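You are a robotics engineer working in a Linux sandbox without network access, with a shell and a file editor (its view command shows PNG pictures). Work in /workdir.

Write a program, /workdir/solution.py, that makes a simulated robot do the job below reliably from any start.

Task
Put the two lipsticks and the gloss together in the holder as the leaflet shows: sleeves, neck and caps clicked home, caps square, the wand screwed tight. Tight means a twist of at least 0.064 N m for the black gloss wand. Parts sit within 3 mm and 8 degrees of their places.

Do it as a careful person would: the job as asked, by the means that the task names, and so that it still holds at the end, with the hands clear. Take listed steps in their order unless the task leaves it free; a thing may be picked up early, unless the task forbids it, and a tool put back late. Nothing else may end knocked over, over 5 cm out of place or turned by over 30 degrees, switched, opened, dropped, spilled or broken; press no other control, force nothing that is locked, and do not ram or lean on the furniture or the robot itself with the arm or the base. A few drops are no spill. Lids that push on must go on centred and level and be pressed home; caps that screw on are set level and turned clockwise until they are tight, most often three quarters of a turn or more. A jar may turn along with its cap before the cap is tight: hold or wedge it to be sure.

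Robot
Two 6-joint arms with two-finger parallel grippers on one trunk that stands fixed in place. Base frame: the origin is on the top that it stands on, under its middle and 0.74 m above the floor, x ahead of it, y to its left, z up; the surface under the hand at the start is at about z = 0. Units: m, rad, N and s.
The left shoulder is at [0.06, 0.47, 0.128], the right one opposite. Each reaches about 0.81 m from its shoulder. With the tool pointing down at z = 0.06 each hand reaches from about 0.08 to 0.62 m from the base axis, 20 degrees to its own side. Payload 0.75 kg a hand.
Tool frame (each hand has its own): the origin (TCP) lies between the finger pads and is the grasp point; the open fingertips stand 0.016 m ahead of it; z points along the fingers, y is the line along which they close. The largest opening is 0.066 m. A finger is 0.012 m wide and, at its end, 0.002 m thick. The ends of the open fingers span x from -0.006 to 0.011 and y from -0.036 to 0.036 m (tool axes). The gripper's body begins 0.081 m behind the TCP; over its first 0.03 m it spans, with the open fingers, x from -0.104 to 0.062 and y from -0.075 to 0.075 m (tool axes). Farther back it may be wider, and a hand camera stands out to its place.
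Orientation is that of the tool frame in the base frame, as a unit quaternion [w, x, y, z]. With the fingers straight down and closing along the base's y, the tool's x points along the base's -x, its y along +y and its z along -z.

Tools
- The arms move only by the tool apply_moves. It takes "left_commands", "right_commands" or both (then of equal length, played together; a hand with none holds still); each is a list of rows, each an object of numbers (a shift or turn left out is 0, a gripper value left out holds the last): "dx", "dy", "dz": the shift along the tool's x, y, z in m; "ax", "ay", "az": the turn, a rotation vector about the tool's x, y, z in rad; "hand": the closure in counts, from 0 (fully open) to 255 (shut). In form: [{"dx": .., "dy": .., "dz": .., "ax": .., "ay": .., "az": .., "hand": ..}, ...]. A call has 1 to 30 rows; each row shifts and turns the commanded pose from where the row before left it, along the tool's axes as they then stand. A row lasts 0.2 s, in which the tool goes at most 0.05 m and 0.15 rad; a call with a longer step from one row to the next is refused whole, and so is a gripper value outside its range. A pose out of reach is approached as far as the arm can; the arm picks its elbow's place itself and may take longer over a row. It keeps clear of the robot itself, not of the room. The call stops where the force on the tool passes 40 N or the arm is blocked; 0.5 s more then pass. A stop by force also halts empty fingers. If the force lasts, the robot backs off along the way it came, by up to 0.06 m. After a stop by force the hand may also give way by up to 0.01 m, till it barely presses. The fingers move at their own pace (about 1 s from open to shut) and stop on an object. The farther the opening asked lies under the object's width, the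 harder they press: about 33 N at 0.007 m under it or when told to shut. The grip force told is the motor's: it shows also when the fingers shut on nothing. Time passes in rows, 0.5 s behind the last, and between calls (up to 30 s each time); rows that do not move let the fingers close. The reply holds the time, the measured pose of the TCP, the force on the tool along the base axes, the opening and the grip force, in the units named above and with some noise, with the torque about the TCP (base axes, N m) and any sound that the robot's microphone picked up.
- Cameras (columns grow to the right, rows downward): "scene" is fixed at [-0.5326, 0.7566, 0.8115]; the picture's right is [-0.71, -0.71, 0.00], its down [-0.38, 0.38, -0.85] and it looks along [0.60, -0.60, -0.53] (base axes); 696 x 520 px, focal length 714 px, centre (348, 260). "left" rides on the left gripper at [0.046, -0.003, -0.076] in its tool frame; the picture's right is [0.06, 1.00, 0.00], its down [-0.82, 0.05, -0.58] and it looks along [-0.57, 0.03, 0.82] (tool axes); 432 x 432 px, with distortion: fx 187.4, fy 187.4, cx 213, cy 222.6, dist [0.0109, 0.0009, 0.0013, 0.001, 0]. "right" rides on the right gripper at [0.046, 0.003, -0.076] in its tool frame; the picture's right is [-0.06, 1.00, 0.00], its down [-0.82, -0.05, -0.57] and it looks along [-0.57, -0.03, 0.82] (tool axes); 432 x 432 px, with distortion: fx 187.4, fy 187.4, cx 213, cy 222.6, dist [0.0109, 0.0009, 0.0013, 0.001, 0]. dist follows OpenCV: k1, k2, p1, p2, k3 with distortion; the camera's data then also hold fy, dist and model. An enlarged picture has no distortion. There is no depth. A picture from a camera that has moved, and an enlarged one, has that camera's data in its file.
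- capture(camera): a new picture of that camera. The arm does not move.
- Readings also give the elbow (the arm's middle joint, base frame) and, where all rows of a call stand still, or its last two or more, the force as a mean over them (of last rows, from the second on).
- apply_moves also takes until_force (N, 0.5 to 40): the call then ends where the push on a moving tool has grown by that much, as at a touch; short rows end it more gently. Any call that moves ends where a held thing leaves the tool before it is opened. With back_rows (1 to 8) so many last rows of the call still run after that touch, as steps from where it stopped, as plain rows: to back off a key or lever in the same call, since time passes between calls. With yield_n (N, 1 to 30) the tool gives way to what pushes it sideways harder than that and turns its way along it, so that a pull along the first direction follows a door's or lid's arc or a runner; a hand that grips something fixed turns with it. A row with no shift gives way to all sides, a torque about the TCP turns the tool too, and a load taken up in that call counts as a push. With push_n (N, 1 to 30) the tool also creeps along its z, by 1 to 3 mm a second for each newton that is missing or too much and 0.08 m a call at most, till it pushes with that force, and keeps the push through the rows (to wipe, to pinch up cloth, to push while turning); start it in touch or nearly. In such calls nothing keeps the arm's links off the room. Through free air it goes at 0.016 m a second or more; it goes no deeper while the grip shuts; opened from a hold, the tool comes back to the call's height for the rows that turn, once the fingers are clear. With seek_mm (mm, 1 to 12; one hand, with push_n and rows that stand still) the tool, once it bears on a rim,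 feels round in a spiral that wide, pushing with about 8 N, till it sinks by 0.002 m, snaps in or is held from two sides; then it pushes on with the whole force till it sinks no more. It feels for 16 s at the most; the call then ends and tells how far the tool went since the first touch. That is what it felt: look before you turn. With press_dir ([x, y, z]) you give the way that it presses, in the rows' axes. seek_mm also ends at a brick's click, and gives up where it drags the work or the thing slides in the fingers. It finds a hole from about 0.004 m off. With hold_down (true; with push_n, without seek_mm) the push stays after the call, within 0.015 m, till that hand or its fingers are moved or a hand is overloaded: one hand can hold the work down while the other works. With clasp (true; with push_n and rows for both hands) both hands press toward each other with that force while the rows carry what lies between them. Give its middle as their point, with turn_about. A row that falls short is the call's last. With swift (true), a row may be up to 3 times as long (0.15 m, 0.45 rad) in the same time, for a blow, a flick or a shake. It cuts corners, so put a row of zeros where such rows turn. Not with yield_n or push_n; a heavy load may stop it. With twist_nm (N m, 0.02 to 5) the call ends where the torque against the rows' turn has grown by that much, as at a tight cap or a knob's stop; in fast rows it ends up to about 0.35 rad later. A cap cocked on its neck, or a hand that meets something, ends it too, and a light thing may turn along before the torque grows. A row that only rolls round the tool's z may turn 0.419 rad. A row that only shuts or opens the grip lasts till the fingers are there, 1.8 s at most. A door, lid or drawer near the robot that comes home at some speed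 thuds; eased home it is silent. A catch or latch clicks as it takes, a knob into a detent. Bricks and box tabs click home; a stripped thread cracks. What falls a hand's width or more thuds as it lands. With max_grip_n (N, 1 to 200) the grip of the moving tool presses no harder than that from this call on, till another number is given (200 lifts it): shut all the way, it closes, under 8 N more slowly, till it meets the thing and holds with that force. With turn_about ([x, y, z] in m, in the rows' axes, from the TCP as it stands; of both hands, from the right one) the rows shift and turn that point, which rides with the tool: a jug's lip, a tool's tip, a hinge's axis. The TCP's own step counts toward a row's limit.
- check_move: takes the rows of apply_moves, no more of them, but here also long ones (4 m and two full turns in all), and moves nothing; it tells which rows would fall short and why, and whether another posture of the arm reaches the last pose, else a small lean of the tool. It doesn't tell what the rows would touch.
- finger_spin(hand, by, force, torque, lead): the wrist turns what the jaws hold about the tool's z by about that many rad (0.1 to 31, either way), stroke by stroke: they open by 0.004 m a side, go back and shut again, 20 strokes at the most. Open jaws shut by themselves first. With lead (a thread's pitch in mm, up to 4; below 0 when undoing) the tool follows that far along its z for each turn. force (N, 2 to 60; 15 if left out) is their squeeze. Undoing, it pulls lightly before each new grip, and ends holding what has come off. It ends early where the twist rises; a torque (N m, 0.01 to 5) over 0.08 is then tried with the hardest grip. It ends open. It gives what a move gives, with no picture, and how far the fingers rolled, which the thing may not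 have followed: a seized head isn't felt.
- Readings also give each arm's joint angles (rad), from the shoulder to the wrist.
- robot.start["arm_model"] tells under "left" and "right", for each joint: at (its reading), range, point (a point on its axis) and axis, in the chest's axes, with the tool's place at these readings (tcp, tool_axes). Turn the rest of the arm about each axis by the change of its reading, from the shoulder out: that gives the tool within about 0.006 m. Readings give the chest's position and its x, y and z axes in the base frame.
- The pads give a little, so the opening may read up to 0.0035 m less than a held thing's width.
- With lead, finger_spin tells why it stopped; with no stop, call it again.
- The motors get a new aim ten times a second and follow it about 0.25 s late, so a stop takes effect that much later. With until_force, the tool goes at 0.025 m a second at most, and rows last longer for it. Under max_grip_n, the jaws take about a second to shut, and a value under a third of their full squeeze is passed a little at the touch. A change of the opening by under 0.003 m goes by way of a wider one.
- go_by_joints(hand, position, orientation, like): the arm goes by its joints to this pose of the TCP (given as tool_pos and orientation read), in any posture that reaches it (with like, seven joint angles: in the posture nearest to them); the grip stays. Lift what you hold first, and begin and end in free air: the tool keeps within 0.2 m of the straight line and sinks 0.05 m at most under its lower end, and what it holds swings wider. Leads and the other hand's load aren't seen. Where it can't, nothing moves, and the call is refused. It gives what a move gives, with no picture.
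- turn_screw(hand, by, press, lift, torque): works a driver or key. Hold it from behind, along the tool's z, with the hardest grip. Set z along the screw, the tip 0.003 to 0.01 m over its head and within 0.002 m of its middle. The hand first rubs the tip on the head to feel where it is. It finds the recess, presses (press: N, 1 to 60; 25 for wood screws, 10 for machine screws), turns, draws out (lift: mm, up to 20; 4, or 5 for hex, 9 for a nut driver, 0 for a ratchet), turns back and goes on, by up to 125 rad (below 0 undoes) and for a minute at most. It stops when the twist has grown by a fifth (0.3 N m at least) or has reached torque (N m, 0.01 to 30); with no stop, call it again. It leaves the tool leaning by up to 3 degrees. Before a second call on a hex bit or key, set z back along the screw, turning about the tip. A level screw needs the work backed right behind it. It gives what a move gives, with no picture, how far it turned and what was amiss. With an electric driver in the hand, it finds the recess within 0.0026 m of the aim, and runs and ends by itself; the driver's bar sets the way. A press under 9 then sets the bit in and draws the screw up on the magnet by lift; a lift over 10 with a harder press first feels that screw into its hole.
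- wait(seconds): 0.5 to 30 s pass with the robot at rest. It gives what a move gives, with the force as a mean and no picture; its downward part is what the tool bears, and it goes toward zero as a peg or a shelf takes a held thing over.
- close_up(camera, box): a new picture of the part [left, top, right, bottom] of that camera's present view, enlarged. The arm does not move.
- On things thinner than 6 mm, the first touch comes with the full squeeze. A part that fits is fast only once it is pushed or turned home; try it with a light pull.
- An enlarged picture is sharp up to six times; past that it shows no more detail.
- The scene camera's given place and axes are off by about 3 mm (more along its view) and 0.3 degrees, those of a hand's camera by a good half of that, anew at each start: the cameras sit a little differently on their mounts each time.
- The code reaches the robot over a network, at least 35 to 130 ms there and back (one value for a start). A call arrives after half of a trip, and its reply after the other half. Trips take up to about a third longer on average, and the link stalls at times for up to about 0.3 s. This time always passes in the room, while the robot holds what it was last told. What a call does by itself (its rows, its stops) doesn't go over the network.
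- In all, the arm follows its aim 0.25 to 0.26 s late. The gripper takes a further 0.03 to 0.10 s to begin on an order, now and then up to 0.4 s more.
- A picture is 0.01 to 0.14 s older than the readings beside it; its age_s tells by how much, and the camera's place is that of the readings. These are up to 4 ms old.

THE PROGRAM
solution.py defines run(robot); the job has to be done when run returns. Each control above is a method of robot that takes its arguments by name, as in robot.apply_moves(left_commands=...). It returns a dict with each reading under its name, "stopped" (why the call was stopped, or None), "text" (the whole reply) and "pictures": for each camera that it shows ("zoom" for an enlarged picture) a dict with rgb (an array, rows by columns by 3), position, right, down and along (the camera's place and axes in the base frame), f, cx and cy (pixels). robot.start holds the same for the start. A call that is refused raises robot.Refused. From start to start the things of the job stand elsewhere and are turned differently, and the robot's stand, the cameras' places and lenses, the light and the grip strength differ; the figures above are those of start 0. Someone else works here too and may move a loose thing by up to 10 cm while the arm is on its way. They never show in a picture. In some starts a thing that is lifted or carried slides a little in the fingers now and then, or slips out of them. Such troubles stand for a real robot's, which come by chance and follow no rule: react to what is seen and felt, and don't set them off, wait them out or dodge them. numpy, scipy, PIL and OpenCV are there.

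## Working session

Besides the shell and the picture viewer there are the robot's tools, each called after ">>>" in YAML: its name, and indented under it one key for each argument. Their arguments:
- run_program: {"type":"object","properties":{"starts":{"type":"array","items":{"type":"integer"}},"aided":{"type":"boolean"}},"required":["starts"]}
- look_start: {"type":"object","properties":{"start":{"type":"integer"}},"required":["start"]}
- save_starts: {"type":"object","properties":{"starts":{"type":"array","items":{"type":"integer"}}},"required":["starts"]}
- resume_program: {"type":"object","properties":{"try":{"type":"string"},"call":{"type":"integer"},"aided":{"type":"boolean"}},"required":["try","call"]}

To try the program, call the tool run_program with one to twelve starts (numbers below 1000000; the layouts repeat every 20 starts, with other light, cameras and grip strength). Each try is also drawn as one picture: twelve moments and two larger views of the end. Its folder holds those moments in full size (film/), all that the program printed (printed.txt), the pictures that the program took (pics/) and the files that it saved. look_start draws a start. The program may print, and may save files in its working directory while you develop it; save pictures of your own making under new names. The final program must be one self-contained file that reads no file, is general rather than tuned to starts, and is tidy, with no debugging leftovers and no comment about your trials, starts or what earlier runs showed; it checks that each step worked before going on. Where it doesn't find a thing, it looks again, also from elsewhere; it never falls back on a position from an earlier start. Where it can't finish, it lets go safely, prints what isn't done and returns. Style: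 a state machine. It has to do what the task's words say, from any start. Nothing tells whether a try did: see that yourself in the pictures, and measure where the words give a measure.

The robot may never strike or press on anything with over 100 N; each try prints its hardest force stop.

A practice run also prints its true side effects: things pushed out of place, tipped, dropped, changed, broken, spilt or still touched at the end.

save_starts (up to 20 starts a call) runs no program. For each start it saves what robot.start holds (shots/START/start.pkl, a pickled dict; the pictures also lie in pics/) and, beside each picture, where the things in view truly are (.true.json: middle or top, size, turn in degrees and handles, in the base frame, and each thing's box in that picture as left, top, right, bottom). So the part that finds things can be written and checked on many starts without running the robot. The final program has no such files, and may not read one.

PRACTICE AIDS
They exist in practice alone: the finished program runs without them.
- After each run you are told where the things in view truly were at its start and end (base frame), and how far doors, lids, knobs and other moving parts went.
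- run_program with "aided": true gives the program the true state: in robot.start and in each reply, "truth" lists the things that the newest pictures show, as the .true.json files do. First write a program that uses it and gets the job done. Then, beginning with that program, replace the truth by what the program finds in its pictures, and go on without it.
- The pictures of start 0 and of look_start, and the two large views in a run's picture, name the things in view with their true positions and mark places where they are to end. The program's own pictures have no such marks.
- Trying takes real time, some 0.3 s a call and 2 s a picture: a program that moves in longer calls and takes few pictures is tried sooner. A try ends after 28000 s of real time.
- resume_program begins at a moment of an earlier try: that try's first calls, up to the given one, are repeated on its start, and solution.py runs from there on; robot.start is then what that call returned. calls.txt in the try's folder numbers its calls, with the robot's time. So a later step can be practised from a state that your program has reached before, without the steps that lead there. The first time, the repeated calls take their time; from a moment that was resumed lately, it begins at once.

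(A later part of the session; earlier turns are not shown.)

```bash
cd /workdir; python3 -c "
import json,glob
for s in range(20):
    d={}
    for c in ['scene','left','right']:
        for t in json.load(open(f'shots/{s}/pics/000_{c}.true.json'))['things']:
            d.setdefault(t['name'],t)
    print('---',s)
    for n,t in sorted(d.items()):
        print('  ',n,t['centre'],t.get('size'),t.get('yaw'),t.get('tilt'),t.get('foot_top_z'), {k:v for k,v in t.items() if k not in ('name','centre','size','yaw','tilt','foot_top_z','box','corners','top_z')} or '')
" > truth_all.txt; head -c 29000 truth_all.txt
```

```text
--- 0
   black gloss wand [0.38, -0.225, 0.06] [0.019, 0.019, 0.088] 90.0 0 [0.016, 0.104] 
   coral gloss tube [0.396, -0.298, 0.033] [0.019, 0.019, 0.066] -126.0 0 [0.0, 0.066] 
   garnet lipstick bullet [0.441, -0.069, 0.006] [0.012, 0.012, 0.036] 90.0 90 [-0.003, 0.014] 
   garnet lipstick cap [0.322, 0.275, 0.026] [0.022, 0.022, 0.051] 13.0 0 [0.0, 0.051] 
   garnet lipstick case [0.395, 0.019, 0.02] [0.022, 0.022, 0.024] -33.0 0 [0.008, 0.032] 
   gold twist sleeve [0.268, 0.229, 0.032] [0.016, 0.016, 0.048] 100.0 0 [0.008, 0.056] 
   green work board [0.3, -0.01, 0.035] [0.54, 0.24, 0.07] -90.0 0 [0.0, 0.07] 
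   lip set leaflet [0.559, 0.019, 0.133] [0.42, 0.193, 0.265] -90.0 0 [0.0, 0.265] 
   petal lipstick bullet [0.191, 0.038, 0.026] [0.012, 0.012, 0.036] -68.0 0 [0.008, 0.044] 
   petal lipstick cap [0.158, 0.239, 0.026] [0.022, 0.022, 0.051] 1.0 0 [0.0, 0.051] 
   petal lipstick case [0.112, 0.07, 0.012] [0.022, 0.022, 0.024] 87.0 0 [0.0, 0.024] 
   silver twist sleeve [0.125, 0.006, 0.024] [0.016, 0.016, 0.048] 162.0 0 [0.0, 0.048] 
   steel lipstick holder [0.29, -0.01, 0.019] [0.184, 0.07, 0.022] -90.0 0 [0.008, 0.03] 
   white wash cloth [0.255, -0.442, 0.019] None None None None 
   white wiper neck [0.218, -0.058, 0.019] [0.018, 0.018, 0.022] -131.0 0 [0.008, 0.03] 
--- 1
   black gloss wand [0.38, -0.275, 0.06] [0.019, 0.019, 0.088] 90.0 0 [0.016, 0.104] 
   coral gloss tube [0.131, -0.28, 0.01] [0.019, 0.019, 0.066] 12.0 90 [0.0, 0.019] 
   garnet lipstick bullet [0.398, 0.02, 0.026] [0.012, 0.012, 0.036] 17.0 0 [0.008, 0.044] 
   garnet lipstick cap [0.439, 0.064, 0.026] [0.022, 0.022, 0.051] 46.0 0 [0.0, 0.051] 
   garnet lipstick case [0.384, -0.122, 0.02] [0.022, 0.022, 0.024] 41.0 0 [0.008, 0.032] 
   gold twist sleeve [0.242, 0.225, 0.024] [0.016, 0.016, 0.048] -130.0 0 [0.0, 0.048] 
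   green work board [0.3, -0.06, 0.035] [0.54, 0.24, 0.07] -90.0 0 [0.0, 0.07] 
   lip set leaflet [0.565, -0.06, 0.133] [0.42, 0.193, 0.265] -90.0 0 [0.0, 0.265] 
   petal lipstick bullet [0.131, -0.061, 0.018] [0.012, 0.012, 0.036] 179.0 0 [0.0, 0.036] 
   petal lipstick cap [0.221, 0.018, 0.034] [0.022, 0.022, 0.051] -160.0 0 [0.008, 0.059] 
   petal lipstick case [0.367, -0.074, 0.02] [0.022, 0.022, 0.024] 85.0 0 [0.008, 0.032] 
   silver twist sleeve [0.145, -0.123, 0.008] [0.016, 0.016, 0.048] -90.0 90 [-0.003, 0.019] 
   steel lipstick holder [0.29, -0.06, 0.019] [0.184, 0.07, 0.022] -90.0 0 [0.008, 0.03] 
   white wash cloth [0.255, -0.492, 0.019] None None None None 
   white wiper neck [0.321, -0.368, 0.011] [0.018, 0.018, 0.022] 6.0 0 [0.0, 0.022] 
--- 2
   black gloss wand [0.38, -0.225, 0.06] [0.019, 0.019, 0.088] 90.0 0 [0.016, 0.104] 
   coral gloss tube [0.438, -0.183, 0.033] [0.019, 0.019, 0.066] -152.0 0 [0.0, 0.066] 
   garnet lipstick bullet [0.37, -0.122, 0.026] [0.012, 0.012, 0.036] 139.0 0 [0.008, 0.044] 
   garnet lipstick cap [0.353, 0.107, 0.034] [0.022, 0.022, 0.051] 89.0 0 [0.008, 0.059] 
   garnet lipstick case [0.372, 0.2, 0.02] [0.022, 0.022, 0.024] 31.0 0 [0.008, 0.032] 
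   gold twist sleeve [0.386, 0.028, 0.032] [0.016, 0.016, 0.048] 132.0 0 [0.008, 0.056] 
   green work board [0.3, -0.01, 0.035] [0.54, 0.24, 0.07] -90.0 0 [0.0, 0.07] 
   lip set leaflet [0.565, -0.01, 0.133] [0.42, 0.193, 0.265] -90.0 0 [0.0, 0.265] 
   petal lipstick bullet [0.153, 0.103, 0.018] [0.012, 0.012, 0.036] -139.0 0 [0.0, 0.036] 
   petal lipstick cap [0.32, 0.252, 0.034] [0.022, 0.022, 0.051] 81.0 0 [0.008, 0.059] 
   petal lipstick case [0.127, -0.021, 0.012] [0.022, 0.022, 0.024] -28.0 0 [0.0, 0.024] 
   silver twist sleeve [0.161, 0.231, 0.024] [0.016, 0.016, 0.048] -112.0 0 [0.0, 0.048] 
   steel lipstick holder [0.29, -0.01, 0.019] [0.184, 0.07, 0.022] -90.0 0 [0.008, 0.03] 
   white wash cloth [0.255, -0.442, 0.019] None None None None 
   white wiper neck [0.173, -0.062, 0.011] [0.018, 0.018, 0.022] -179.0 0 [0.0, 0.022] 
--- 3
   black gloss wand [0.38, -0.225, 0.06] [0.019, 0.019, 0.088] 90.0 0 [0.016, 0.104] 
   coral gloss tube [0.375, -0.316, 0.01] [0.019, 0.019, 0.066] -179.0 90 [0.0, 0.019] 
   garnet lipstick bullet [0.397, -0.188, 0.026] [0.012, 0.012, 0.036] -90.0 0 [0.008, 0.044] 
   garnet lipstick cap [0.243, 0.219, 0.034] [0.022, 0.022, 0.051] -154.0 0 [0.008, 0.059] 
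   garnet lipstick case [0.167, 0.066, 0.016] [0.022, 0.022, 0.024] 151.0 31 [0.0, 0.032] 
   gold twist sleeve [0.34, 0.214, 0.032] [0.016, 0.016, 0.048] 8.0 0 [0.008, 0.056] 
   green work board [0.3, -0.01, 0.035] [0.54, 0.24, 0.07] -90.0 0 [0.0, 0.07] 
   lip set leaflet [0.565, -0.01, 0.133] [0.42, 0.193, 0.265] -90.0 0 [0.0, 0.265] 
   petal lipstick bullet [0.15, 0.153, 0.006] [0.012, 0.012, 0.036] 90.0 90 [-0.002, 0.013] 
   petal lipstick cap [0.13, 0.24, 0.026] [0.022, 0.022, 0.051] 42.0 0 [0.0, 0.051] 
   petal lipstick case [0.394, -0.012, 0.02] [0.022, 0.022, 0.024] 147.0 0 [0.008, 0.032] 
   silver twist sleeve [0.443, -0.068, 0.024] [0.016, 0.016, 0.048] 40.0 0 [0.0, 0.048] 
   steel lipstick holder [0.29, -0.01, 0.019] [0.184, 0.07, 0.022] -90.0 0 [0.008, 0.03] 
   white wash cloth [0.255, -0.442, 0.019] None None None None 
   white wiper neck [0.206, 0.131, 0.019] [0.018, 0.018, 0.022] 92.0 0 [0.008, 0.03] 
--- 4
   black gloss wand [0.38, -0.275, 0.06] [0.019, 0.019, 0.088] 90.0 0 [0.016, 0.104] 
   coral gloss tube [0.438, -0.043, 0.033] [0.019, 0.019, 0.066] 136.0 0 [0.0, 0.066] 
   garnet lipstick bullet [0.322, -0.354, 0.018] [0.012, 0.012, 0.036] -170.0 0 [0.0, 0.036] 
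   garnet lipstick cap [0.036, 0.105, 0.026] [0.022, 0.022, 0.051] 106.0 0 [0.0, 0.051] 
   garnet lipstick case [0.188, -0.183, 0.02] [0.022, 0.022, 0.024] -128.0 0 [0.008, 0.032] 
   gold twist sleeve [0.366, 0.027, 0.032] [0.016, 0.016, 0.048] 17.0 0 [0.008, 0.056] 
   green work board [0.3, -0.06, 0.035] [0.54, 0.24, 0.07] -90.0 0 [0.0, 0.07] 
   lip set leaflet [0.566, -0.064, 0.133] [0.42, 0.193, 0.265] -90.0 0 [0.0, 0.265] 
   petal lipstick bullet [0.371, -0.065, 0.026] [0.012, 0.012, 0.036] -130.0 0 [0.008, 0.044] 
   petal lipstick cap [0.356, -0.018, 0.034] [0.022, 0.022, 0.051] 156.0 0 [0.008, 0.059] 
   petal lipstick case [0.396, 0.236, 0.011] [0.022, 0.022, 0.024] -9.0 90 [0.0, 0.022] 
   silver twist sleeve [0.148, 0.098, 0.024] [0.016, 0.016, 0.048] 22.0 0 [0.0, 0.048] 
   steel lipstick holder [0.29, -0.06, 0.019] [0.184, 0.07, 0.022] -90.0 0 [0.008, 0.03] 
   white wash cloth [0.255, -0.492, 0.019] None None None None 
   white wiper neck [0.146, 0.025, 0.011] [0.018, 0.018, 0.022] -112.0 0 [0.0, 0.022] 
--- 5
   black gloss wand [0.38, -0.225, 0.06] [0.019, 0.019, 0.088] 90.0 0 [0.016, 0.104] 
   coral gloss tube [0.414, 0.102, 0.041] [0.019, 0.019, 0.066] -47.0 0 [0.008, 0.074] 
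   garnet lipstick bullet [0.345, -0.025, 0.026] [0.012, 0.012, 0.036] -169.0 0 [0.008, 0.044] 
   garnet lipstick cap [0.261, 0.299, 0.011] [0.022, 0.022, 0.051] 15.0 90 [0.0, 0.022] 
   garnet lipstick case [0.16, 0.273, 0.012] [0.022, 0.022, 0.024] 120.0 0 [0.0, 0.024] 
   gold twist sleeve [0.139, -0.034, 0.024] [0.016, 0.016, 0.048] -171.0 0 [0.0, 0.048] 
   green work board [0.3, -0.01, 0.035] [0.54, 0.24, 0.07] -90.0 0 [0.0, 0.07] 
   lip set leaflet [0.565, -0.01, 0.133] [0.42, 0.193, 0.265] -90.0 0 [0.0, 0.265] 
   petal lipstick bullet [0.27, -0.218, 0.026] [0.012, 0.012, 0.036] -44.0 0 [0.008, 0.044] 
   petal lipstick cap [0.21, 0.034, 0.034] [0.022, 0.022, 0.051] -90.0 0 [0.008, 0.059] 
   petal lipstick case [0.48, 0.248, 0.012] [0.022, 0.022, 0.024] -12.0 0 [0.0, 0.024] 
   silver twist sleeve [0.188, 0.103, 0.032] [0.016, 0.016, 0.048] -110.0 0 [0.008, 0.056] 
   steel lipstick holder [0.29, -0.01, 0.019] [0.184, 0.07, 0.022] -90.0 0 [0.008, 0.03] 
   white wiper neck [0.441, -0.11, 0.011] [0.018, 0.018, 0.022] -128.0 0 [0.0, 0.022] 
--- 6
   black gloss wand [0.38, -0.225, 0.06] [0.019, 0.019, 0.088] 90.0 0 [0.016, 0.104] 
   coral gloss tube [0.389, -0.135, 0.041] [0.019, 0.019, 0.066] -56.0 0 [0.008, 0.074] 
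   garnet lipstick bullet [0.221, -0.073, 0.026] [0.012, 0.012, 0.036] 6.0 0 [0.008, 0.044] 
   garnet lipstick cap [0.381, -0.095, 0.034] [0.022, 0.022, 0.051] -62.0 0 [0.008, 0.059] 
   garnet lipstick case [0.136, 0.241, 0.012] [0.022, 0.022, 0.024] 149.0 0 [0.0, 0.024] 
   gold twist sleeve [0.151, 0.153, 0.024] [0.016, 0.016, 0.048] -82.0 0 [0.0, 0.048] 
   green work board [0.3, -0.01, 0.035] [0.54, 0.24, 0.07] -90.0 0 [0.0, 0.07] 
   lip set leaflet [0.536, 0.007, 0.133] [0.42, 0.193, 0.265] -89.0 0 [0.0, 0.265] 
   petal lipstick bullet [0.201, -0.217, 0.026] [0.012, 0.012, 0.036] 14.0 0 [0.008, 0.044] 
   petal lipstick cap [0.108, 0.191, 0.026] [0.022, 0.022, 0.051] 15.0 0 [0.0, 0.051] 
   petal lipstick case [0.257, 0.251, 0.02] [0.022, 0.022, 0.024] 151.0 0 [0.008, 0.032] 
   silver twist sleeve [0.194, 0.038, 0.032] [0.016, 0.016, 0.048] 160.0 0 [0.008, 0.056] 
   steel lipstick holder [0.29, -0.01, 0.019] [0.184, 0.07, 0.022] -90.0 0 [0.008, 0.03] 
   white wash cloth [0.255, -0.442, 0.019] None None None None 
   white wiper neck [0.455, -0.216, 0.008] [0.018, 0.018, 0.022] 59.0 105 [-0.006, 0.023] 
--- 7
   black gloss wand [0.38, -0.225, 0.06] [0.019, 0.019, 0.088] 90.0 0 [0.016, 0.104] 
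   coral gloss tube [0.376, -0.057, 0.041] [0.019, 0.019, 0.066] -11.0 0 [0.008, 0.074] 
   garnet lipstick bullet [0.413, -0.034, 0.026] [0.012, 0.012, 0.036] 68.0 0 [0.008, 0.044] 
   garnet lipstick cap [0.134, -0.06, 0.011] [0.022, 0.022, 0.051] 91.0 90 [0.0, 0.022] 
   garnet lipstick case [0.058, 0.113, 0.012] [0.022, 0.022, 0.024] 101.0 0 [0.0, 0.024] 
   gold twist sleeve [0.122, 0.081, 0.024] [0.016, 0.016, 0.048] -146.0 0 [0.0, 0.048] 
   green work board [0.3, -0.01, 0.035] [0.54, 0.24, 0.07] -90.0 0 [0.0, 0.07] 
   lip set leaflet [0.543, -0.011, 0.133] [0.42, 0.193, 0.265] -88.0 0 [0.0, 0.265] 
   petal lipstick bullet [0.336, -0.129, 0.026] [0.012, 0.012, 0.036] 134.0 0 [0.008, 0.044] 
   petal lipstick cap [0.188, 0.179, 0.034] [0.022, 0.022, 0.051] 160.0 0 [0.008, 0.059] 
   petal lipstick case [0.208, 0.284, 0.011] [0.022, 0.022, 0.024] -30.0 90 [0.0, 0.022] 
   silver twist sleeve [0.223, -0.112, 0.032] [0.016, 0.016, 0.048] 9.0 0 [0.008, 0.056] 
   steel lipstick holder [0.29, -0.01, 0.019] [0.184, 0.07, 0.022] -90.0 0 [0.008, 0.03] 
   white wash cloth [0.255, -0.442, 0.019] None None None None 
   white wiper neck [0.404, 0.014, 0.019] [0.018, 0.018, 0.022] 113.0 0 [0.008, 0.03] 
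--- 8
   black gloss wand [0.43, -0.225, 0.06] [0.019, 0.019, 0.088] 90.0 0 [0.016, 0.104] 
   coral gloss tube [0.272, 0.08, 0.041] [0.019, 0.019, 0.066] 8.0 0 [0.008, 0.074] 
   garnet lipstick bullet [0.481, -0.023, 0.018] [0.012, 0.012, 0.036] 65.0 0 [0.0, 0.036] 
   garnet lipstick cap [0.422, 0.056, 0.034] [0.022, 0.022, 0.051] -90.0 0 [0.008, 0.059] 
   garnet lipstick case [0.26, 0.247, 0.02] [0.022, 0.022, 0.024] 140.0 0 [0.008, 0.032] 
   gold twist sleeve [0.219, 0.133, 0.024] [0.016, 0.016, 0.048] 55.0 0 [0.0, 0.048] 
   green work board [0.35, -0.01, 0.035] [0.54, 0.24, 0.07] -90.0 0 [0.0, 0.07] 
   lip set leaflet [0.614, -0.032, 0.133] [0.42, 0.193, 0.265] -91.0 0 [0.0, 0.265] 
   petal lipstick bullet [0.439, -0.297, 0.018] [0.012, 0.012, 0.036] 10.0 0 [0.0, 0.036] 
   petal lipstick cap [0.312, 0.179, 0.034] [0.022, 0.022, 0.051] 136.0 0 [0.008, 0.059] 
   petal lipstick case [0.399, 0.196, 0.02] [0.022, 0.022, 0.024] -55.0 0 [0.008, 0.032] 
   silver twist sleeve [0.177, -0.028, 0.024] [0.016, 0.016, 0.048] 155.0 0 [0.0, 0.048] 
   steel lipstick holder [0.34, -0.01, 0.019] [0.184, 0.07, 0.022] -90.0 0 [0.008, 0.03] 
   white wash cloth [0.305, -0.442, 0.019] None None None None 
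   white wiper neck [0.303, -0.242, 0.019] [0.018, 0.018, 0.022] 173.0 0 [0.008, 0.03] 
--- 9
   black gloss wand [0.38, -0.225, 0.06] [0.019, 0.019, 0.088] 90.0 0 [0.016, 0.104] 
   coral gloss tube [0.365, -0.273, 0.041] [0.019, 0.019, 0.066] 158.0 0 [0.008, 0.074] 
   garnet lipstick bullet [0.444, 0.023, 0.018] [0.012, 0.012, 0.036] 106.0 0 [0.0, 0.036] 
   garnet lipstick cap [0.396, 0.107, 0.034] [0.022, 0.022, 0.051] -46.0 0 [0.008, 0.059] 
   garnet lipstick case [0.188, 0.07, 0.02] [0.022, 0.022, 0.024] -36.0 0 [0.008, 0.032] 
   gold twist sleeve [0.416, 0.268, 0.024] [0.016, 0.016, 0.048] 42.0 0 [0.0, 0.048] 
   green work board [0.3, -0.01, 0.035] [0.54, 0.24, 0.07] -90.0 0 [0.0, 0.07] 
   lip set leaflet [0.565, -0.01, 0.133] [0.42, 0.193, 0.265] -90.0 0 [0.0, 0.265] 
   petal lipstick bullet [0.381, -0.084, 0.026] [0.012, 0.012, 0.036] 132.0 0 [0.008, 0.044] 
   petal lipstick cap [0.191, 0.121, 0.034] [0.022, 0.022, 0.051] 122.0 0 [0.008, 0.059] 
   petal lipstick case [0.383, -0.012, 0.02] [0.022, 0.022, 0.024] -32.0 0 [0.008, 0.032] 
   silver twist sleeve [0.407, 0.048, 0.032] [0.016, 0.016, 0.048] -87.0 0 [0.008, 0.056] 
   steel lipstick holder [0.29, -0.01, 0.019] [0.184, 0.07, 0.022] -90.0 0 [0.008, 0.03] 
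   white wash cloth [0.255, -0.442, 0.019] None None None None 
   white wiper neck [0.436, -0.017, 0.011] [0.018, 0.018, 0.022] -164.0 0 [0.0, 0.022] 
--- 10
   black gloss wand [0.43, -0.225, 0.06] [0.019, 0.019, 0.088] 90.0 0 [0.016, 0.104] 
   coral gloss tube [0.486, -0.253, 0.033] [0.019, 0.019, 0.066] 106.0 0 [0.0, 0.066] 
   garnet lipstick bullet [0.482, -0.048, 0.018] [0.012, 0.012, 0.036] 113.0 0 [0.0, 0.036] 
   garnet lipstick cap [0.261, -0.075, 0.034] [0.022, 0.022, 0.051] 99.0 0 [0.008, 0.059] 
   garnet lipstick case [0.472, 0.279, 0.012] [0.022, 0.022, 0.024] -175.0 0 [0.0, 0.024] 
   gold twist sleeve [0.415, -0.038, 0.032] [0.016, 0.016, 0.048] 28.0 0 [0.008, 0.056] 
   green work board [0.35, -0.01, 0.035] [0.54, 0.24, 0.07] -90.0 0 [0.0, 0.07] 
   lip set leaflet [0.615, -0.01, 0.133] [0.42, 0.193, 0.265] -90.0 0 [0.0, 0.265] 
   petal lipstick bullet [0.192, -0.186, 0.018] [0.012, 0.012, 0.036] -33.0 0 [0.0, 0.036] 
   petal lipstick cap [0.214, 0.22, 0.026] [0.022, 0.022, 0.051] -69.0 0 [0.0, 0.051] 
   petal lipstick case [0.339, 0.302, 0.012] [0.022, 0.022, 0.024] 52.0 0 [0.0, 0.024] 
   silver twist sleeve [0.482, 0.181, 0.024] [0.016, 0.016, 0.048] 74.0 0 [0.0, 0.048] 
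   steel lipstick holder [0.34, -0.01, 0.019] [0.184, 0.07, 0.022] -90.0 0 [0.008, 0.03] 
   white wash cloth [0.305, -0.442, 0.019] None None None None 
   white wiper neck [0.491, -0.146, 0.011] [0.018, 0.018, 0.022] -144.0 0 [0.0, 0.022] 
--- 11
   coral gloss tube [0.499, -0.345, 0.033] [0.019, 0.019, 0.066] -154.0 0 [0.0, 0.066] 
   garnet lipstick bullet [0.267, -0.002, 0.026] [0.012, 0.012, 0.036] 125.0 0 [0.008, 0.044] 
   garnet lipstick cap [0.467, 0.227, 0.026] [0.022, 0.022, 0.051] 133.0 0 [0.0, 0.051] 
   garnet lipstick case [0.304, 0.147, 0.02] [0.022, 0.022, 0.024] 122.0 0 [0.008, 0.032] 
   gold twist sleeve [0.468, 0.008, 0.032] [0.016, 0.016, 0.048] 39.0 0 [0.008, 0.056] 
   green work board [0.35, -0.06, 0.035] [0.54, 0.24, 0.07] -90.0 0 [0.0, 0.07] 
   lip set leaflet [0.598, 0.043, 0.133] [0.42, 0.193, 0.265] -91.0 0 [0.0, 0.265] 
   petal lipstick bullet [0.284, 0.036, 0.026] [0.012, 0.012, 0.036] -163.0 0 [0.008, 0.044] 
   petal lipstick cap [0.299, 0.076, 0.034] [0.022, 0.022, 0.051] -136.0 0 [0.008, 0.059] 
   petal lipstick case [0.13, -0.053, 0.012] [0.022, 0.022, 0.024] 163.0 0 [0.0, 0.024] 
   silver twist sleeve [0.337, 0.237, 0.024] [0.016, 0.016, 0.048] -149.0 0 [0.0, 0.048] 
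   steel lipstick holder [0.34, -0.06, 0.019] [0.184, 0.07, 0.022] -90.0 0 [0.008, 0.03] 
   white wash cloth [0.305, -0.492, 0.019] None None None None 
   white wiper neck [0.217, -0.126, 0.011] [0.018, 0.018, 0.022] -152.0 0 [0.0, 0.022] 
--- 12
   black gloss wand [0.38, -0.225, 0.06] [0.019, 0.019, 0.088] 90.0 0 [0.016, 0.104] 
   coral gloss tube [0.152, -0.223, 0.033] [0.019, 0.019, 0.066] -18.0 0 [0.0, 0.066] 
   garnet lipstick bullet [0.362, -0.08, 0.026] [0.012, 0.012, 0.036] -10.0 0 [0.008, 0.044] 
   garnet lipstick cap [0.207, 0.033, 0.034] [0.022, 0.022, 0.051] -151.0 0 [0.008, 0.059] 
   garnet lipstick case [0.161, -0.11, 0.011] [0.022, 0.022, 0.024] -66.0 90 [0.0, 0.022] 
   gold twist sleeve [0.281, 0.272, 0.024] [0.016, 0.016, 0.048] -73.0 0 [0.0, 0.048] 
   green work board [0.3, -0.01, 0.035] [0.54, 0.24, 0.07] -90.0 0 [0.0, 0.07] 
   lip set leaflet [0.543, -0.045, 0.133] [0.42, 0.193, 0.265] -93.0 0 [0.0, 0.265] 
   petal lipstick bullet [0.187, 0.07, 0.026] [0.012, 0.012, 0.036] -175.0 0 [0.008, 0.044] 
   petal lipstick cap [0.406, 0.158, 0.034] [0.022, 0.022, 0.051] -127.0 0 [0.008, 0.059] 
   petal lipstick case [0.374, -0.008, 0.02] [0.022, 0.022, 0.024] -29.0 0 [0.008, 0.032] 
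   silver twist sleeve [0.152, -0.06, 0.008] [0.016, 0.016, 0.048] 90.0 90 [-0.002, 0.018] 
   steel lipstick holder [0.29, -0.01, 0.019] [0.184, 0.07, 0.022] -90.0 0 [0.008, 0.03] 
   white wash cloth [0.255, -0.442, 0.019] None None None None 
   white wiper neck [0.126, -0.12, 0.011] [0.018, 0.018, 0.022] -114.0 0 [0.0, 0.022] 
--- 13
   black gloss wand [0.38, -0.225, 0.06] [0.019, 0.019, 0.088] 90.0 0 [0.016, 0.104] 
   coral gloss tube [0.276, -0.199, 0.041] [0.019, 0.019, 0.066] -79.0 0 [0.008, 0.074] 
   garnet lipstick bullet [0.138, -0.038, 0.018] [0.012, 0.012, 0.036] -73.0 0 [0.0, 0.036] 
   garnet lipstick cap [0.247, 0.329, 0.026] [0.022, 0.022, 0.051] -146.0 0 [0.0, 0.051] 
   garnet lipstick case [0.207, -0.025, 0.02] [0.022, 0.022, 0.024] -39.0 0 [0.008, 0.032] 
   gold twist sleeve [0.161, -0.084, 0.024] [0.016, 0.016, 0.048] -179.0 0 [0.0, 0.048] 
   green work board [0.3, -0.01, 0.035] [0.54, 0.24, 0.07] -90.0 0 [0.0, 0.07] 
   lip set leaflet [0.565, -0.01, 0.133] [0.42, 0.193, 0.265] -90.0 0 [0.0, 0.265] 
   petal lipstick bullet [0.223, 0.075, 0.026] [0.012, 0.012, 0.036] -167.0 0 [0.008, 0.044] 
   petal lipstick cap [0.15, 0.141, 0.026] [0.022, 0.022, 0.051] 120.0 0 [0.0, 0.051] 
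   petal lipstick case [0.436, 0.011, 0.012] [0.022, 0.022, 0.024] -66.0 0 [0.0, 0.024] 
   silver twist sleeve [0.378, -0.036, 0.032] [0.016, 0.016, 0.048] -55.0 0 [0.008, 0.056] 
   steel lipstick holder [0.29, -0.01, 0.019] [0.184, 0.07, 0.022] -90.0 0 [0.008, 0.03] 
   white wash cloth [0.255, -0.442, 0.019] None None None None 
   white wiper neck [0.183, 0.085, 0.019] [0.018, 0.018, 0.022] -53.0 0 [0.008, 0.03] 
--- 14
   black gloss wand [0.43, -0.225, 0.06] [0.019, 0.019, 0.088] 90.0 0 [0.016, 0.104] 
   coral gloss tube [0.183, -0.258, 0.01] [0.019, 0.019, 0.066] -75.0 90 [0.0, 0.019] 
   garnet lipstick bullet [0.311, -0.32, 0.018] [0.012, 0.012, 0.036] -53.0 0 [0.0, 0.036] 
   garnet lipstick cap [0.202, -0.005, 0.026] [0.022, 0.022, 0.051] -35.0 0 [0.0, 0.051] 
   garnet lipstick case [0.275, 0.0, 0.02] [0.022, 0.022, 0.024] 57.0 0 [0.008, 0.032] 
   gold twist sleeve [0.383, 0.215, 0.032] [0.016, 0.016, 0.048] 49.0 0 [0.008, 0.056] 
   green work board [0.35, -0.01, 0.035] [0.54, 0.24, 0.07] -90.0 0 [0.0, 0.07] 
   lip set leaflet [0.615, 0.03, 0.133] [0.42, 0.193, 0.265] -89.0 0 [0.0, 0.265] 
   petal lipstick cap [0.494, 0.116, 0.017] [0.022, 0.022, 0.051] 90.0 77 [0.0, 0.034] 
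   petal lipstick case [0.425, 0.116, 0.02] [0.022, 0.022, 0.024] 124.0 0 [0.008, 0.032] 
   silver twist sleeve [0.248, -0.061, 0.032] [0.016, 0.016, 0.048] -63.0 0 [0.008, 0.056] 
   steel lipstick holder [0.34, -0.01, 0.019] [0.184, 0.07, 0.022] -90.0 0 [0.008, 0.03] 
   white wash cloth [0.305, -0.442, 0.019] None None None None 
   white wiper neck [0.125, -0.27, 0.011] [0.018, 0.018, 0.022] -19.0 0 [0.0, 0.022] 
--- 15
   black gloss wand [0.38, -0.225, 0.06] [0.019, 0.019, 0.088] 90.0 0 [0.016, 0.104] 
   coral gloss tube [0.265, -0.344, 0.033] [0.019, 0.019, 0.066] 113.0 0 [0.0, 0.066] 
   garnet lipstick bullet [0.358, -0.302, 0.006] [0.012, 0.012, 0.036] 180.0 90 [-0.002, 0.014] 
   garnet lipstick cap [0.196, 0.054, 0.034] [0.022, 0.022, 0.051] -129.0 0 [0.008, 0.059] 
   garnet lipstick case [0.447, -0.055, 0.011] [0.022, 0.022, 0.024] 66.0 90 [0.0, 0.022] 
   gold twist sleeve [0.15, 0.079, 0.024] [0.016, 0.016, 0.048] -138.0 0 [0.0, 0.048] 
   green work board [0.3, -0.01, 0.035] [0.54, 0.24, 0.07] -90.0 0 [0.0, 0.07] 
   lip set leaflet [0.565, -0.01, 0.133] [0.42, 0.193, 0.265] -90.0 0 [0.0, 0.265] 
   petal lipstick bullet [0.403, -0.142, 0.026] [0.012, 0.012, 0.036] 96.0 0 [0.008, 0.044] 
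   petal lipstick cap [0.136, 0.219, 0.026] [0.022, 0.022, 0.051] -92.0 0 [0.0, 0.051] 
   petal lipstick case [0.384, 0.293, 0.012] [0.022, 0.022, 0.024] -156.0 0 [0.0, 0.024] 
   silver twist sleeve [0.445, 0.076, 0.024] [0.016, 0.016, 0.048] -78.0 0 [0.0, 0.048] 
   steel lipstick holder [0.29, -0.01, 0.019] [0.184, 0.07, 0.022] -90.0 0 [0.008, 0.03] 
   white wash cloth [0.255, -0.442, 0.019] None None None None 
   white wiper neck [0.421, -0.357, 0.008] [0.018, 0.018, 0.022] 129.0 105 [-0.006, 0.023] 
--- 16
   black gloss wand [0.43, -0.275, 0.06] [0.019, 0.019, 0.088] 90.0 0 [0.016, 0.104] 
   coral gloss tube [0.316, -0.255, 0.041] [0.019, 0.019, 0.066] -143.0 0 [0.008, 0.074] 
   garnet lipstick bullet [0.195, -0.243, 0.018] [0.012, 0.012, 0.036] 131.0 0 [0.0, 0.036] 
   garnet lipstick cap [0.247, -0.123, 0.034] [0.022, 0.022, 0.051] -136.0 0 [0.008, 0.059] 
   garnet lipstick case [0.431, -0.124, 0.02] [0.022, 0.022, 0.024] -155.0 0 [0.008, 0.032] 
   gold twist sleeve [0.492, 0.187, 0.024] [0.016, 0.016, 0.048] -76.0 0 [0.0, 0.048] 
   green work board [0.35, -0.06, 0.035] [0.54, 0.24, 0.07] -90.0 0 [0.0, 0.07] 
   lip set leaflet [0.615, -0.06, 0.133] [0.42, 0.193, 0.265] -90.0 0 [0.0, 0.265] 
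   petal lipstick bullet [0.363, -0.345, 0.018] [0.012, 0.012, 0.036] 95.0 0 [0.0, 0.036] 
   petal lipstick case [0.428, -0.007, 0.02] [0.022, 0.022, 0.024] -37.0 0 [0.008, 0.032] 
   silver twist sleeve [0.493, 0.047, 0.024] [0.016, 0.016, 0.048] -100.0 0 [0.0, 0.048] 
   steel lipstick holder [0.34, -0.06, 0.019] [0.184, 0.07, 0.022] -90.0 0 [0.008, 0.03] 
   white wash cloth [0.305, -0.492, 0.019] None None None None 
   white wiper neck [0.162, 0.044, 0.008] [0.018, 0.018, 0.022] -143.0 105 [-0.006, 0.023] 
--- 17
   black gloss wand [0.38, -0.225, 0.06] [0.019, 0.019, 0.088] 90.0 0 [0.016, 0.104] 
   coral gloss tube [0.143, -0.012, 0.033] [0.019, 0.019, 0.066] 81.0 0 [0.0, 0.066] 
   garnet lipstick bullet [0.406, -0.077, 0.026] [0.012, 0.012, 0.036] -122.0 0 [0.008, 0.044] 
   garnet lipstick cap [0.253, 0.209, 0.034] [0.022, 0.022, 0.051] 49.0 0 [0.008, 0.059] 
   garnet lipstick case [0.154, 0.286, 0.012] [0.022, 0.022, 0.024] -157.0 0 [0.0, 0.024] 
   gold twist sleeve [0.461, 0.235, 0.024] [0.016, 0.016, 0.048] -44.0 0 [0.0, 0.048] 
   green work board [0.3, -0.01, 0.035] [0.54, 0.24, 0.07] -90.0 0 [0.0, 0.07] 
   lip set leaflet [0.555, -0.049, 0.133] [0.42, 0.193, 0.265] -92.0 0 [0.0, 0.265] 
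   petal lipstick bullet [0.376, -0.074, 0.026] [0.012, 0.012, 0.036] 178.0 0 [0.008, 0.044] 
   petal lipstick cap [0.197, 0.001, 0.034] [0.022, 0.022, 0.051] -96.0 0 [0.008, 0.059] 
   petal lipstick case [0.187, 0.073, 0.02] [0.022, 0.022, 0.024] 154.0 0 [0.008, 0.032] 
   silver twist sleeve [0.403, 0.297, 0.024] [0.016, 0.016, 0.048] 50.0 0 [0.0, 0.048] 
   steel lipstick holder [0.29, -0.01, 0.019] [0.184, 0.07, 0.022] -90.0 0 [0.008, 0.03] 
   white wash cloth [0.255, -0.442, 0.019] None None None None 
   white wiper neck [0.373, 0.038, 0.019] [0.018, 0.018, 0.022] -33.0 0 [0.008, 0.03] 
--- 18
   black gloss wand [0.38, -0.225, 0.06] [0.019, 0.019, 0.088] 90.0 0 [0.016, 0.104] 
   coral gloss tube [0.354, -0.152, 0.041] [0.019, 0.019, 0.066] -156.0 0 [0.008, 0.074] 
   garnet lipstick bullet [0.271, -0.253, 0.026] [0.012, 0.012, 0.036] -108.0 0 [0.008, 0.044] 
   garnet lipstick cap [0.278, -0.154, 0.034] [0.022, 0.022, 0.051] 92.0 0 [0.008, 0.059] 
   garnet lipstick case [0.306, 0.243, 0.02] [0.022, 0.022, 0.024] -98.0 0 [0.008, 0.032] 
   gold twist sleeve [0.401, 0.243, 0.032] [0.016, 0.016, 0.048] 83.0 0 [0.008, 0.056] 
   green work board [0.3, -0.01, 0.035] [0.54, 0.24, 0.07] -90.0 0 [0.0, 0.07] 
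   lip set leaflet [0.536, -0.02, 0.133] [0.42, 0.193, 0.265] -89.0 0 [0.0, 0.265] 
   petal lipstick bullet [0.446, -0.275, 0.018] [0.012, 0.012, 0.036] -104.0 0 [0.0, 0.036] 
   petal lipstick cap [0.265, 0.187, 0.034] [0.022, 0.022, 0.051] -37.0 0 [0.008, 0.059] 
   petal lipstick case [0.166, 0.148, 0.015] [0.022, 0.022, 0.024] -87.0 23 [0.0, 0.03] 
   silver twist sleeve [0.122, 0.055, 0.024] [0.016, 0.016, 0.048] -149.0 0 [0.0, 0.048] 
   steel lipstick holder [0.29, -0.01, 0.019] [0.184, 0.07, 0.022] -90.0 0 [0.008, 0.03] 
   white wash cloth [0.255, -0.442, 0.019] None None None None 
   white wiper neck [0.216, -0.093, 0.019] [0.018, 0.018, 0.022] -178.0 0 [0.008, 0.03] 
--- 19
   black gloss wand [0.43, -0.225, 0.06] [0.019, 0.019, 0.088] 90.0 0 [0.016, 0.104] 
   coral gloss tube [0.348, -0.297, 0.033] [0.019, 0.019, 0.066] -21.0 0 [0.0, 0.066] 
   garnet lipstick bullet [0.435, -0.077, 0.026] [0.012, 0.012, 0.036] 136.0 0 [0.008, 0.044] 
   garnet lipstick cap [0.492, -0.036, 0.021] [0.022, 0.022, 0.051] 90.0 66 [0.0, 0.041] 
   garnet lipstick case [0.13, -0.015, 0.012] [0.022, 0.022, 0.024] 164.0 0 [0.0, 0.024] 
   gold twist sleeve [0.389, 0.176, 0.032] [0.016, 0.016, 0.048] 28.0 0 [0.008, 0.056] 
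   green work board [0.35, -0.01, 0.035] [0.54, 0.24, 0.07] -90.0 0 [0.0, 0.07] 
   lip set leaflet [0.607, -0.025, 0.133] [0.42, 0.193, 0.265] -90.0 0 [0.0, 0.265] 
   petal lipstick bullet [0.297, -0.296, 0.018] [0.012, 0.012, 0.036] -21.0 0 [0.0, 0.036] 
   petal lipstick cap [0.238, -0.047, 0.034] [0.022, 0.022, 0.051] 49.0 0 [0.008, 0.059] 
   petal lipstick case [0.249, 0.071, 0.02] [0.022, 0.022, 0.024] -161.0 0 [0.008, 0.032] 
   silver twist sleeve [0.187, 0.024, 0.024] [0.016, 0.016, 0.048] 0.0 0 [0.0, 0.048] 
   steel lipstick holder [0.34, -0.01, 0.019] [0.184, 0.07, 0.022] -90.0 0 [0.008, 0.03] 
   white wash cloth [0.305, -0.442, 0.019] None None None None 
   white wiper neck [0.435, -0.323, 0.011] [0.018, 0.018, 0.022] 1.0 0 [0.0, 0.022] 
```

```bash
cd /workdir; python3 -c "
from PIL import Image
for k in range(0,20,4):
    im=Image.new('RGB',(696*2,520*2))
    for i in range(4):
        im.paste(Image.open(f'shots/{k+i}/pics/000_scene.png'),((i%2)*696,(i//2)*520))
    im.save(f'/tmp/m{k}.png')
"
```

```text
(no output)
```

View /tmp/m0.png

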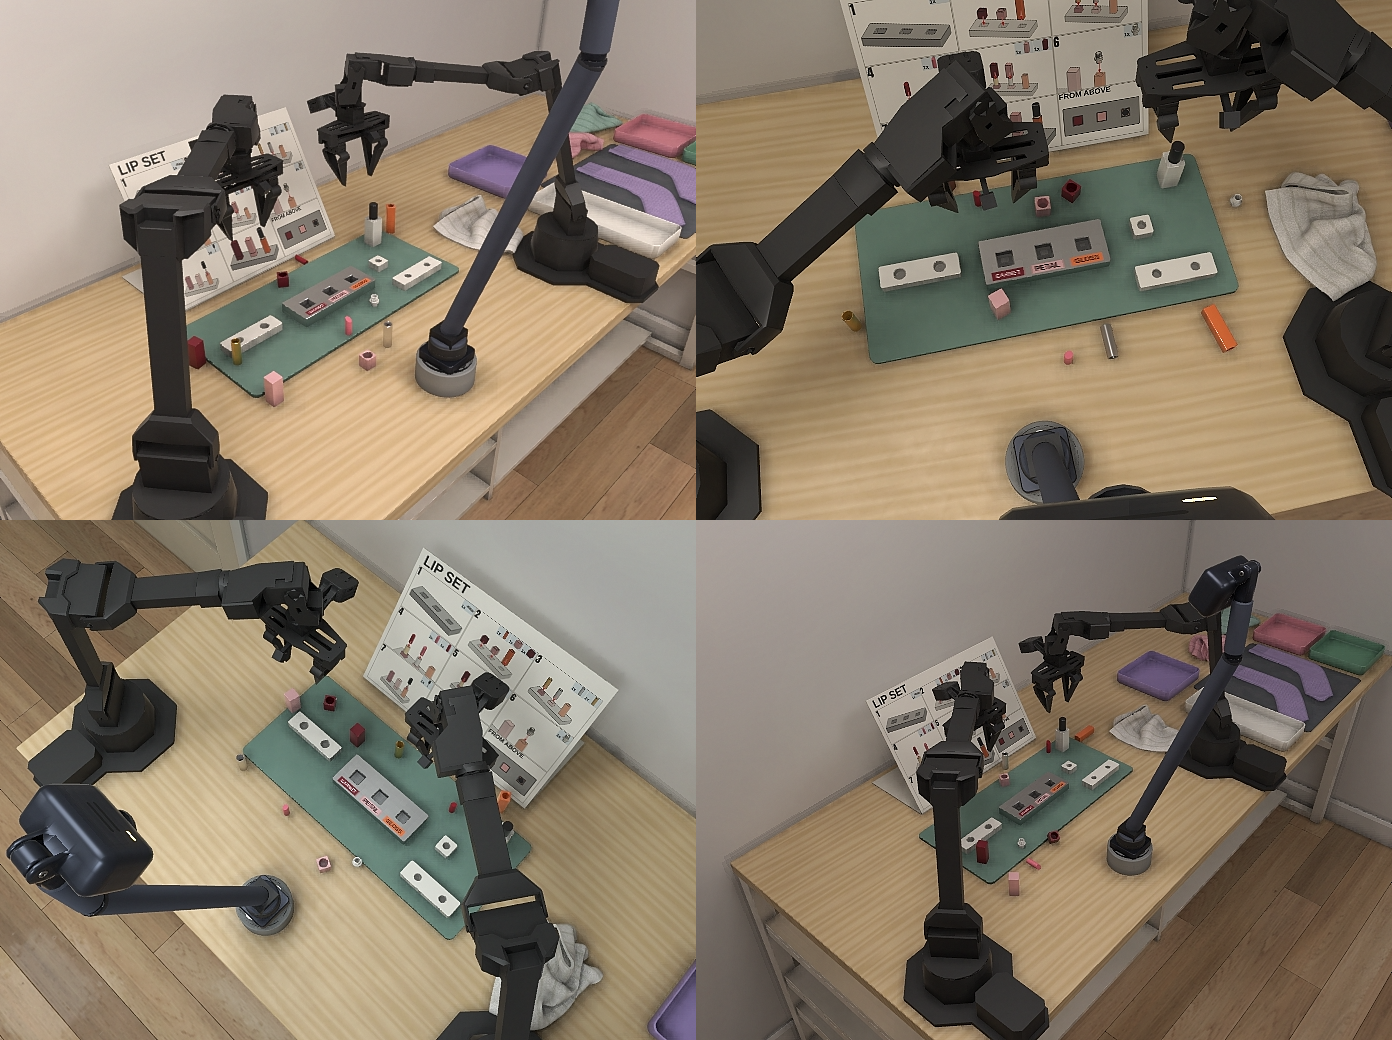

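View /tmp/m4.png

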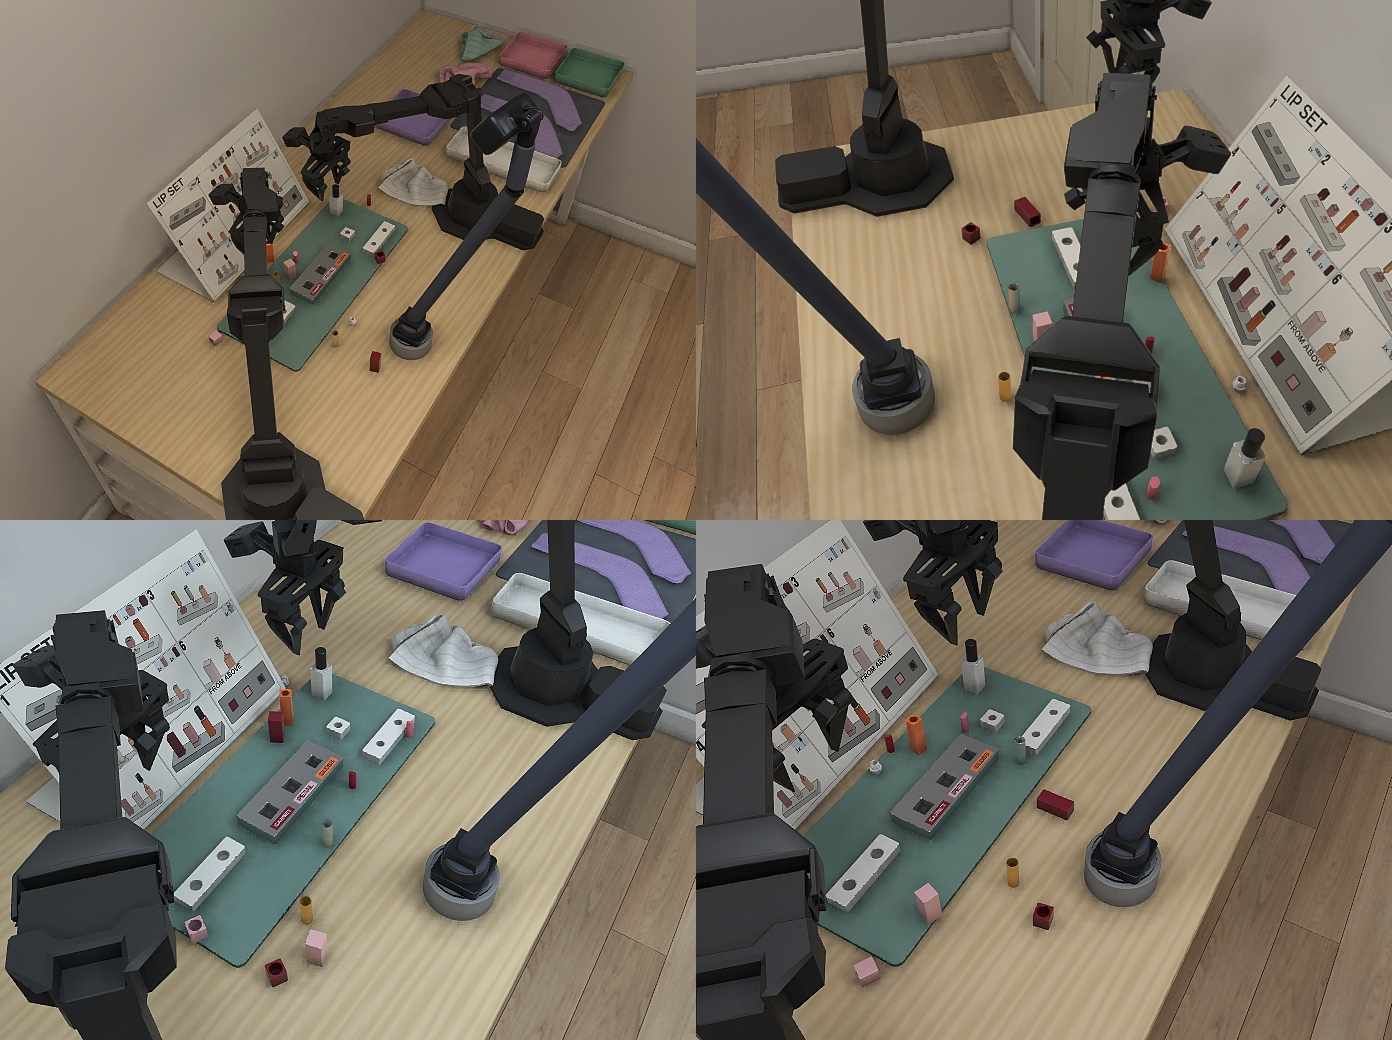

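```bash
mkdir -p /workdir/dev && cd /workdir && cat > solution.py <<'EOF'
import numpy as np, cv2, pickle
from scipy.spatial.transform import Rotation as Rot

def q2R(q):
    return Rot.from_quat([q[1],q[2],q[3],q[0]]).as_matrix()
def R2q(R):
    x,y,z,w=Rot.from_matrix(R).as_quat(); return [w,x,y,z]

def run(robot):
    s=robot.start
    print(s.keys())
    print([a for a in dir(robot) if not a.startswith('_')])
    r=robot.close_up(camera='right',box=[170,200,300,330]); print(r['text']); print(r.keys()); print({k:v for k,v in r['pictures']['zoom'].items() if k!='rgb'}, r['pictures']['zoom']['rgb'].shape)
    r=robot.close_up(camera='right',box=[170,302,300,432])
    r=robot.close_up(camera='left',box=[130,200,270,340])
    r=robot.close_up(camera='left',box=[130,292,270,432])
    r=robot.capture(camera='left'); print(r['text'])
    r=robot.apply_moves(left_commands=[{'dy':0.04}]*4, right_commands=[{'dy':-0.04}]*4); print(r['text']); print(r.keys(), r['pictures'].keys())
    r=robot.close_up(camera='scene',box=[100,100,340,310]); print({k:v for k,v in r['pictures']['zoom'].items() if k!='rgb'}, r['pictures']['zoom']['rgb'].shape)
    r=robot.check_move(left_commands=[{'dy':0.04}]*4); print(r)
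    r=robot.wait(seconds=1); print(r['text'])
    r=robot.go_by_joints(hand='left',position=[0.35,0.1,0.2],orientation=R2q(Rot.from_euler('y',-30,degrees=True).as_matrix()@np.diag([-1,1,-1.]))); print(r['text'])
    r=robot.capture(camera='left')
EOF
```

```text
(no output)
```

>>> run_program:
  starts: [0]
  aided: true

```text
start 0: the program ran to its end; ended at 5 s after 11 calls; force stops 0; side effects: none; picture: runs/002_start0/film.png
truly, at the start (base frame, m): garnet lipstick case middle [0.395, 0.019, 0.02], turned -33.0 degrees; garnet lipstick bullet middle [0.441, -0.069, 0.006], turned 90.0 degrees; petal lipstick case middle [0.112, 0.07, 0.012], turned 87.0 degrees; petal lipstick bullet middle [0.191, 0.038, 0.026], turned -68.0 degrees; coral gloss tube middle [0.396, -0.298, 0.033], turned -126.0 degrees; gold twist sleeve middle [0.268, 0.229, 0.032], turned 100.0 degrees; garnet lipstick cap middle [0.322, 0.275, 0.026], turned 13.0 degrees; silver twist sleeve middle [0.125, 0.006, 0.024], turned 162.0 degrees; petal lipstick cap middle [0.158, 0.239, 0.026], turned 1.0 degrees; white wiper neck middle [0.218, -0.058, 0.019], turned -131.0 degrees; black gloss wand middle [0.38, -0.225, 0.06], turned 90.0 degrees; steel lipstick holder middle [0.29, -0.01, 0.019], turned -90.0 degrees; green work board middle [0.3, -0.01, 0.035], turned -90.0 degrees; lip set leaflet middle [0.559, 0.019, 0.133], turned -90.0 degrees; white wash cloth middle [0.255, -0.442, 0.019]
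truly, at the end (base frame, m): garnet lipstick case middle [0.395, 0.019, 0.02], turned -33.0 degrees; garnet lipstick bullet middle [0.441, -0.069, 0.006], turned 90.0 degrees; petal lipstick case middle [0.112, 0.07, 0.012], turned 87.0 degrees; petal lipstick bullet middle [0.191, 0.038, 0.026], turned -68.0 degrees; coral gloss tube middle [0.396, -0.298, 0.033], turned -126.0 degrees; gold twist sleeve middle [0.268, 0.229, 0.032], turned 100.0 degrees; garnet lipstick cap middle [0.322, 0.275, 0.026], turned 13.0 degrees; silver twist sleeve middle [0.125, 0.006, 0.024], turned 162.0 degrees; petal lipstick cap middle [0.158, 0.239, 0.026], turned 1.0 degrees; white wiper neck middle [0.218, -0.058, 0.019], turned -131.0 degrees; black gloss wand middle [0.38, -0.225, 0.06], turned 90.0 degrees; steel lipstick holder middle [0.29, -0.01, 0.019], turned -90.0 degrees; green work board middle [0.3, -0.01, 0.035], turned -90.0 degrees; lip set leaflet middle [0.559, 0.019, 0.133], turned -90.0 degrees; white wash cloth middle [0.255, -0.442, 0.019]
 1.0, 'tilt': 0, 'foot_top_z': [0.0, 0.051]}, {'name': 'white wiper neck', 'centre': [0.218, -0.058, 0.019], 'size': [0.018, 0.018, 0.022], 'yaw': -131.0, 'tilt': 0, 'foot_top_z': [0.008, 0.03]}, {'name': 'black gloss wand', 'centre': [0.38, -0.225, 0.06], 'size': [0.019, 0.019, 0.088], 'yaw': 90.0, 'tilt': 0, 'foot_top_z': [0.016, 0.104]}, {'name': 'white wash cloth', 'centre': [0.255, -0.442, 0.019], 'corners': [[0.156, -0.466, 0.021], [0.32, -0.505, 0.003], [0.328, -0.367, 0.013], [0.144, -0.398, 0.016]], 'top_z': 0.082}, {'name': 'green work board', 'centre': [0.3, -0.01, 0.035], 'size': [0.54, 0.24, 0.07], 'yaw': -90.0, 'tilt': 0, 'foot_top_z': [0.0, 0.07]}, {'name': 'steel lipstick holder', 'centre': [0.29, -0.01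, 0.019], 'size': [0.184, 0.07, 0.022], 'yaw': -90.0, 'tilt': 0, 'foot_top_z': [0.008, 0.03]}, {'name': 'lip set leaflet', 'centre': [0.559, 0.019, 0.133], 'size': [0.42, 0.193, 0.265], 'yaw': -90.0, 'tilt': 0, 'foot_top_z': [0.0, 0.265]}], 'pictures': {}}
time_s: 3.4
left_tool_pos: [0.324, 0.3065, 0.2239]
left_orientation: [-0.011, 0.0, 1.0, 0.005]
left_ft_force: [8.3, -5.5, 1.9]
left_mean force: [7.63, -5.7, 2.9]
left_ft_torque: [0.06, 0.16, 0.05]
left_width: 0.0659
left_grip_force: 0.1
left_joint angles: [0.553, -0.145, 0.0, 1.749, 0.002, 1.562, 0.552]
left_elbow: [0.075, 0.4638, 0.437]
right_tool_pos: [0.3345, -0.2785, 0.2212]
right_orientation: [-0.011, 0.0, 1.0, -0.007]
right_ft_force: [8.3, 7.3, 5.2]
right_mean force: [9.57, 7.64, 4.76]
right_ft_torque: [-0.21, 0.23, -0.01]
right_width: 0.0659
right_grip_force: 0.1
right_joint angles: [0.607, -0.065, 0.0, 1.669, 0.002, 1.564, 0.607]
right_elbow: [0.0927, -0.4463, 0.4297]
chest position: [0.0001, -0.0001, 0.1281]
chest axes: [[1.0, 0.0, 0.0], [0.0, 1.0, 0.0], [0.0, 0.0, 1.0]]
time_s: 4.8
left_tool_pos: [0.3482, 0.1045, 0.1933]
left_orientation: [0.25, -0.001, 0.968, 0.01]
left_ft_force: [-5.9, 11.8, -3.1]
left_ft_torque: [0.2, 0.15, 0.12]
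left_width: 0.0659
left_grip_force: 0.1
left_joint angles: [1.091, 0.204, 0.0, 1.506, -0.48, 1.241, 1.208]
left_elbow: [0.1149, 0.3641, 0.4089]
right_tool_pos: [0.3344, -0.2787, 0.2212]
right_orientation: [-0.011, 0.001, 1.0, -0.007]
right_ft_force: [9.2, 6.1, 3.4]
right_ft_torque: [-0.18, 0.22, 0.02]
right_width: 0.0659
right_grip_force: 0.0
right_joint angles: [0.607, -0.066, 0.0, 1.67, 0.002, 1.564, 0.607]
right_elbow: [0.0927, -0.4463, 0.4297]
chest position: [0.0001, -0.0001, 0.1281]
chest axes: [[1.0, 0.0, 0.0], [0.0, 1.0, 0.0], [0.0, 0.0, 1.0]]
```

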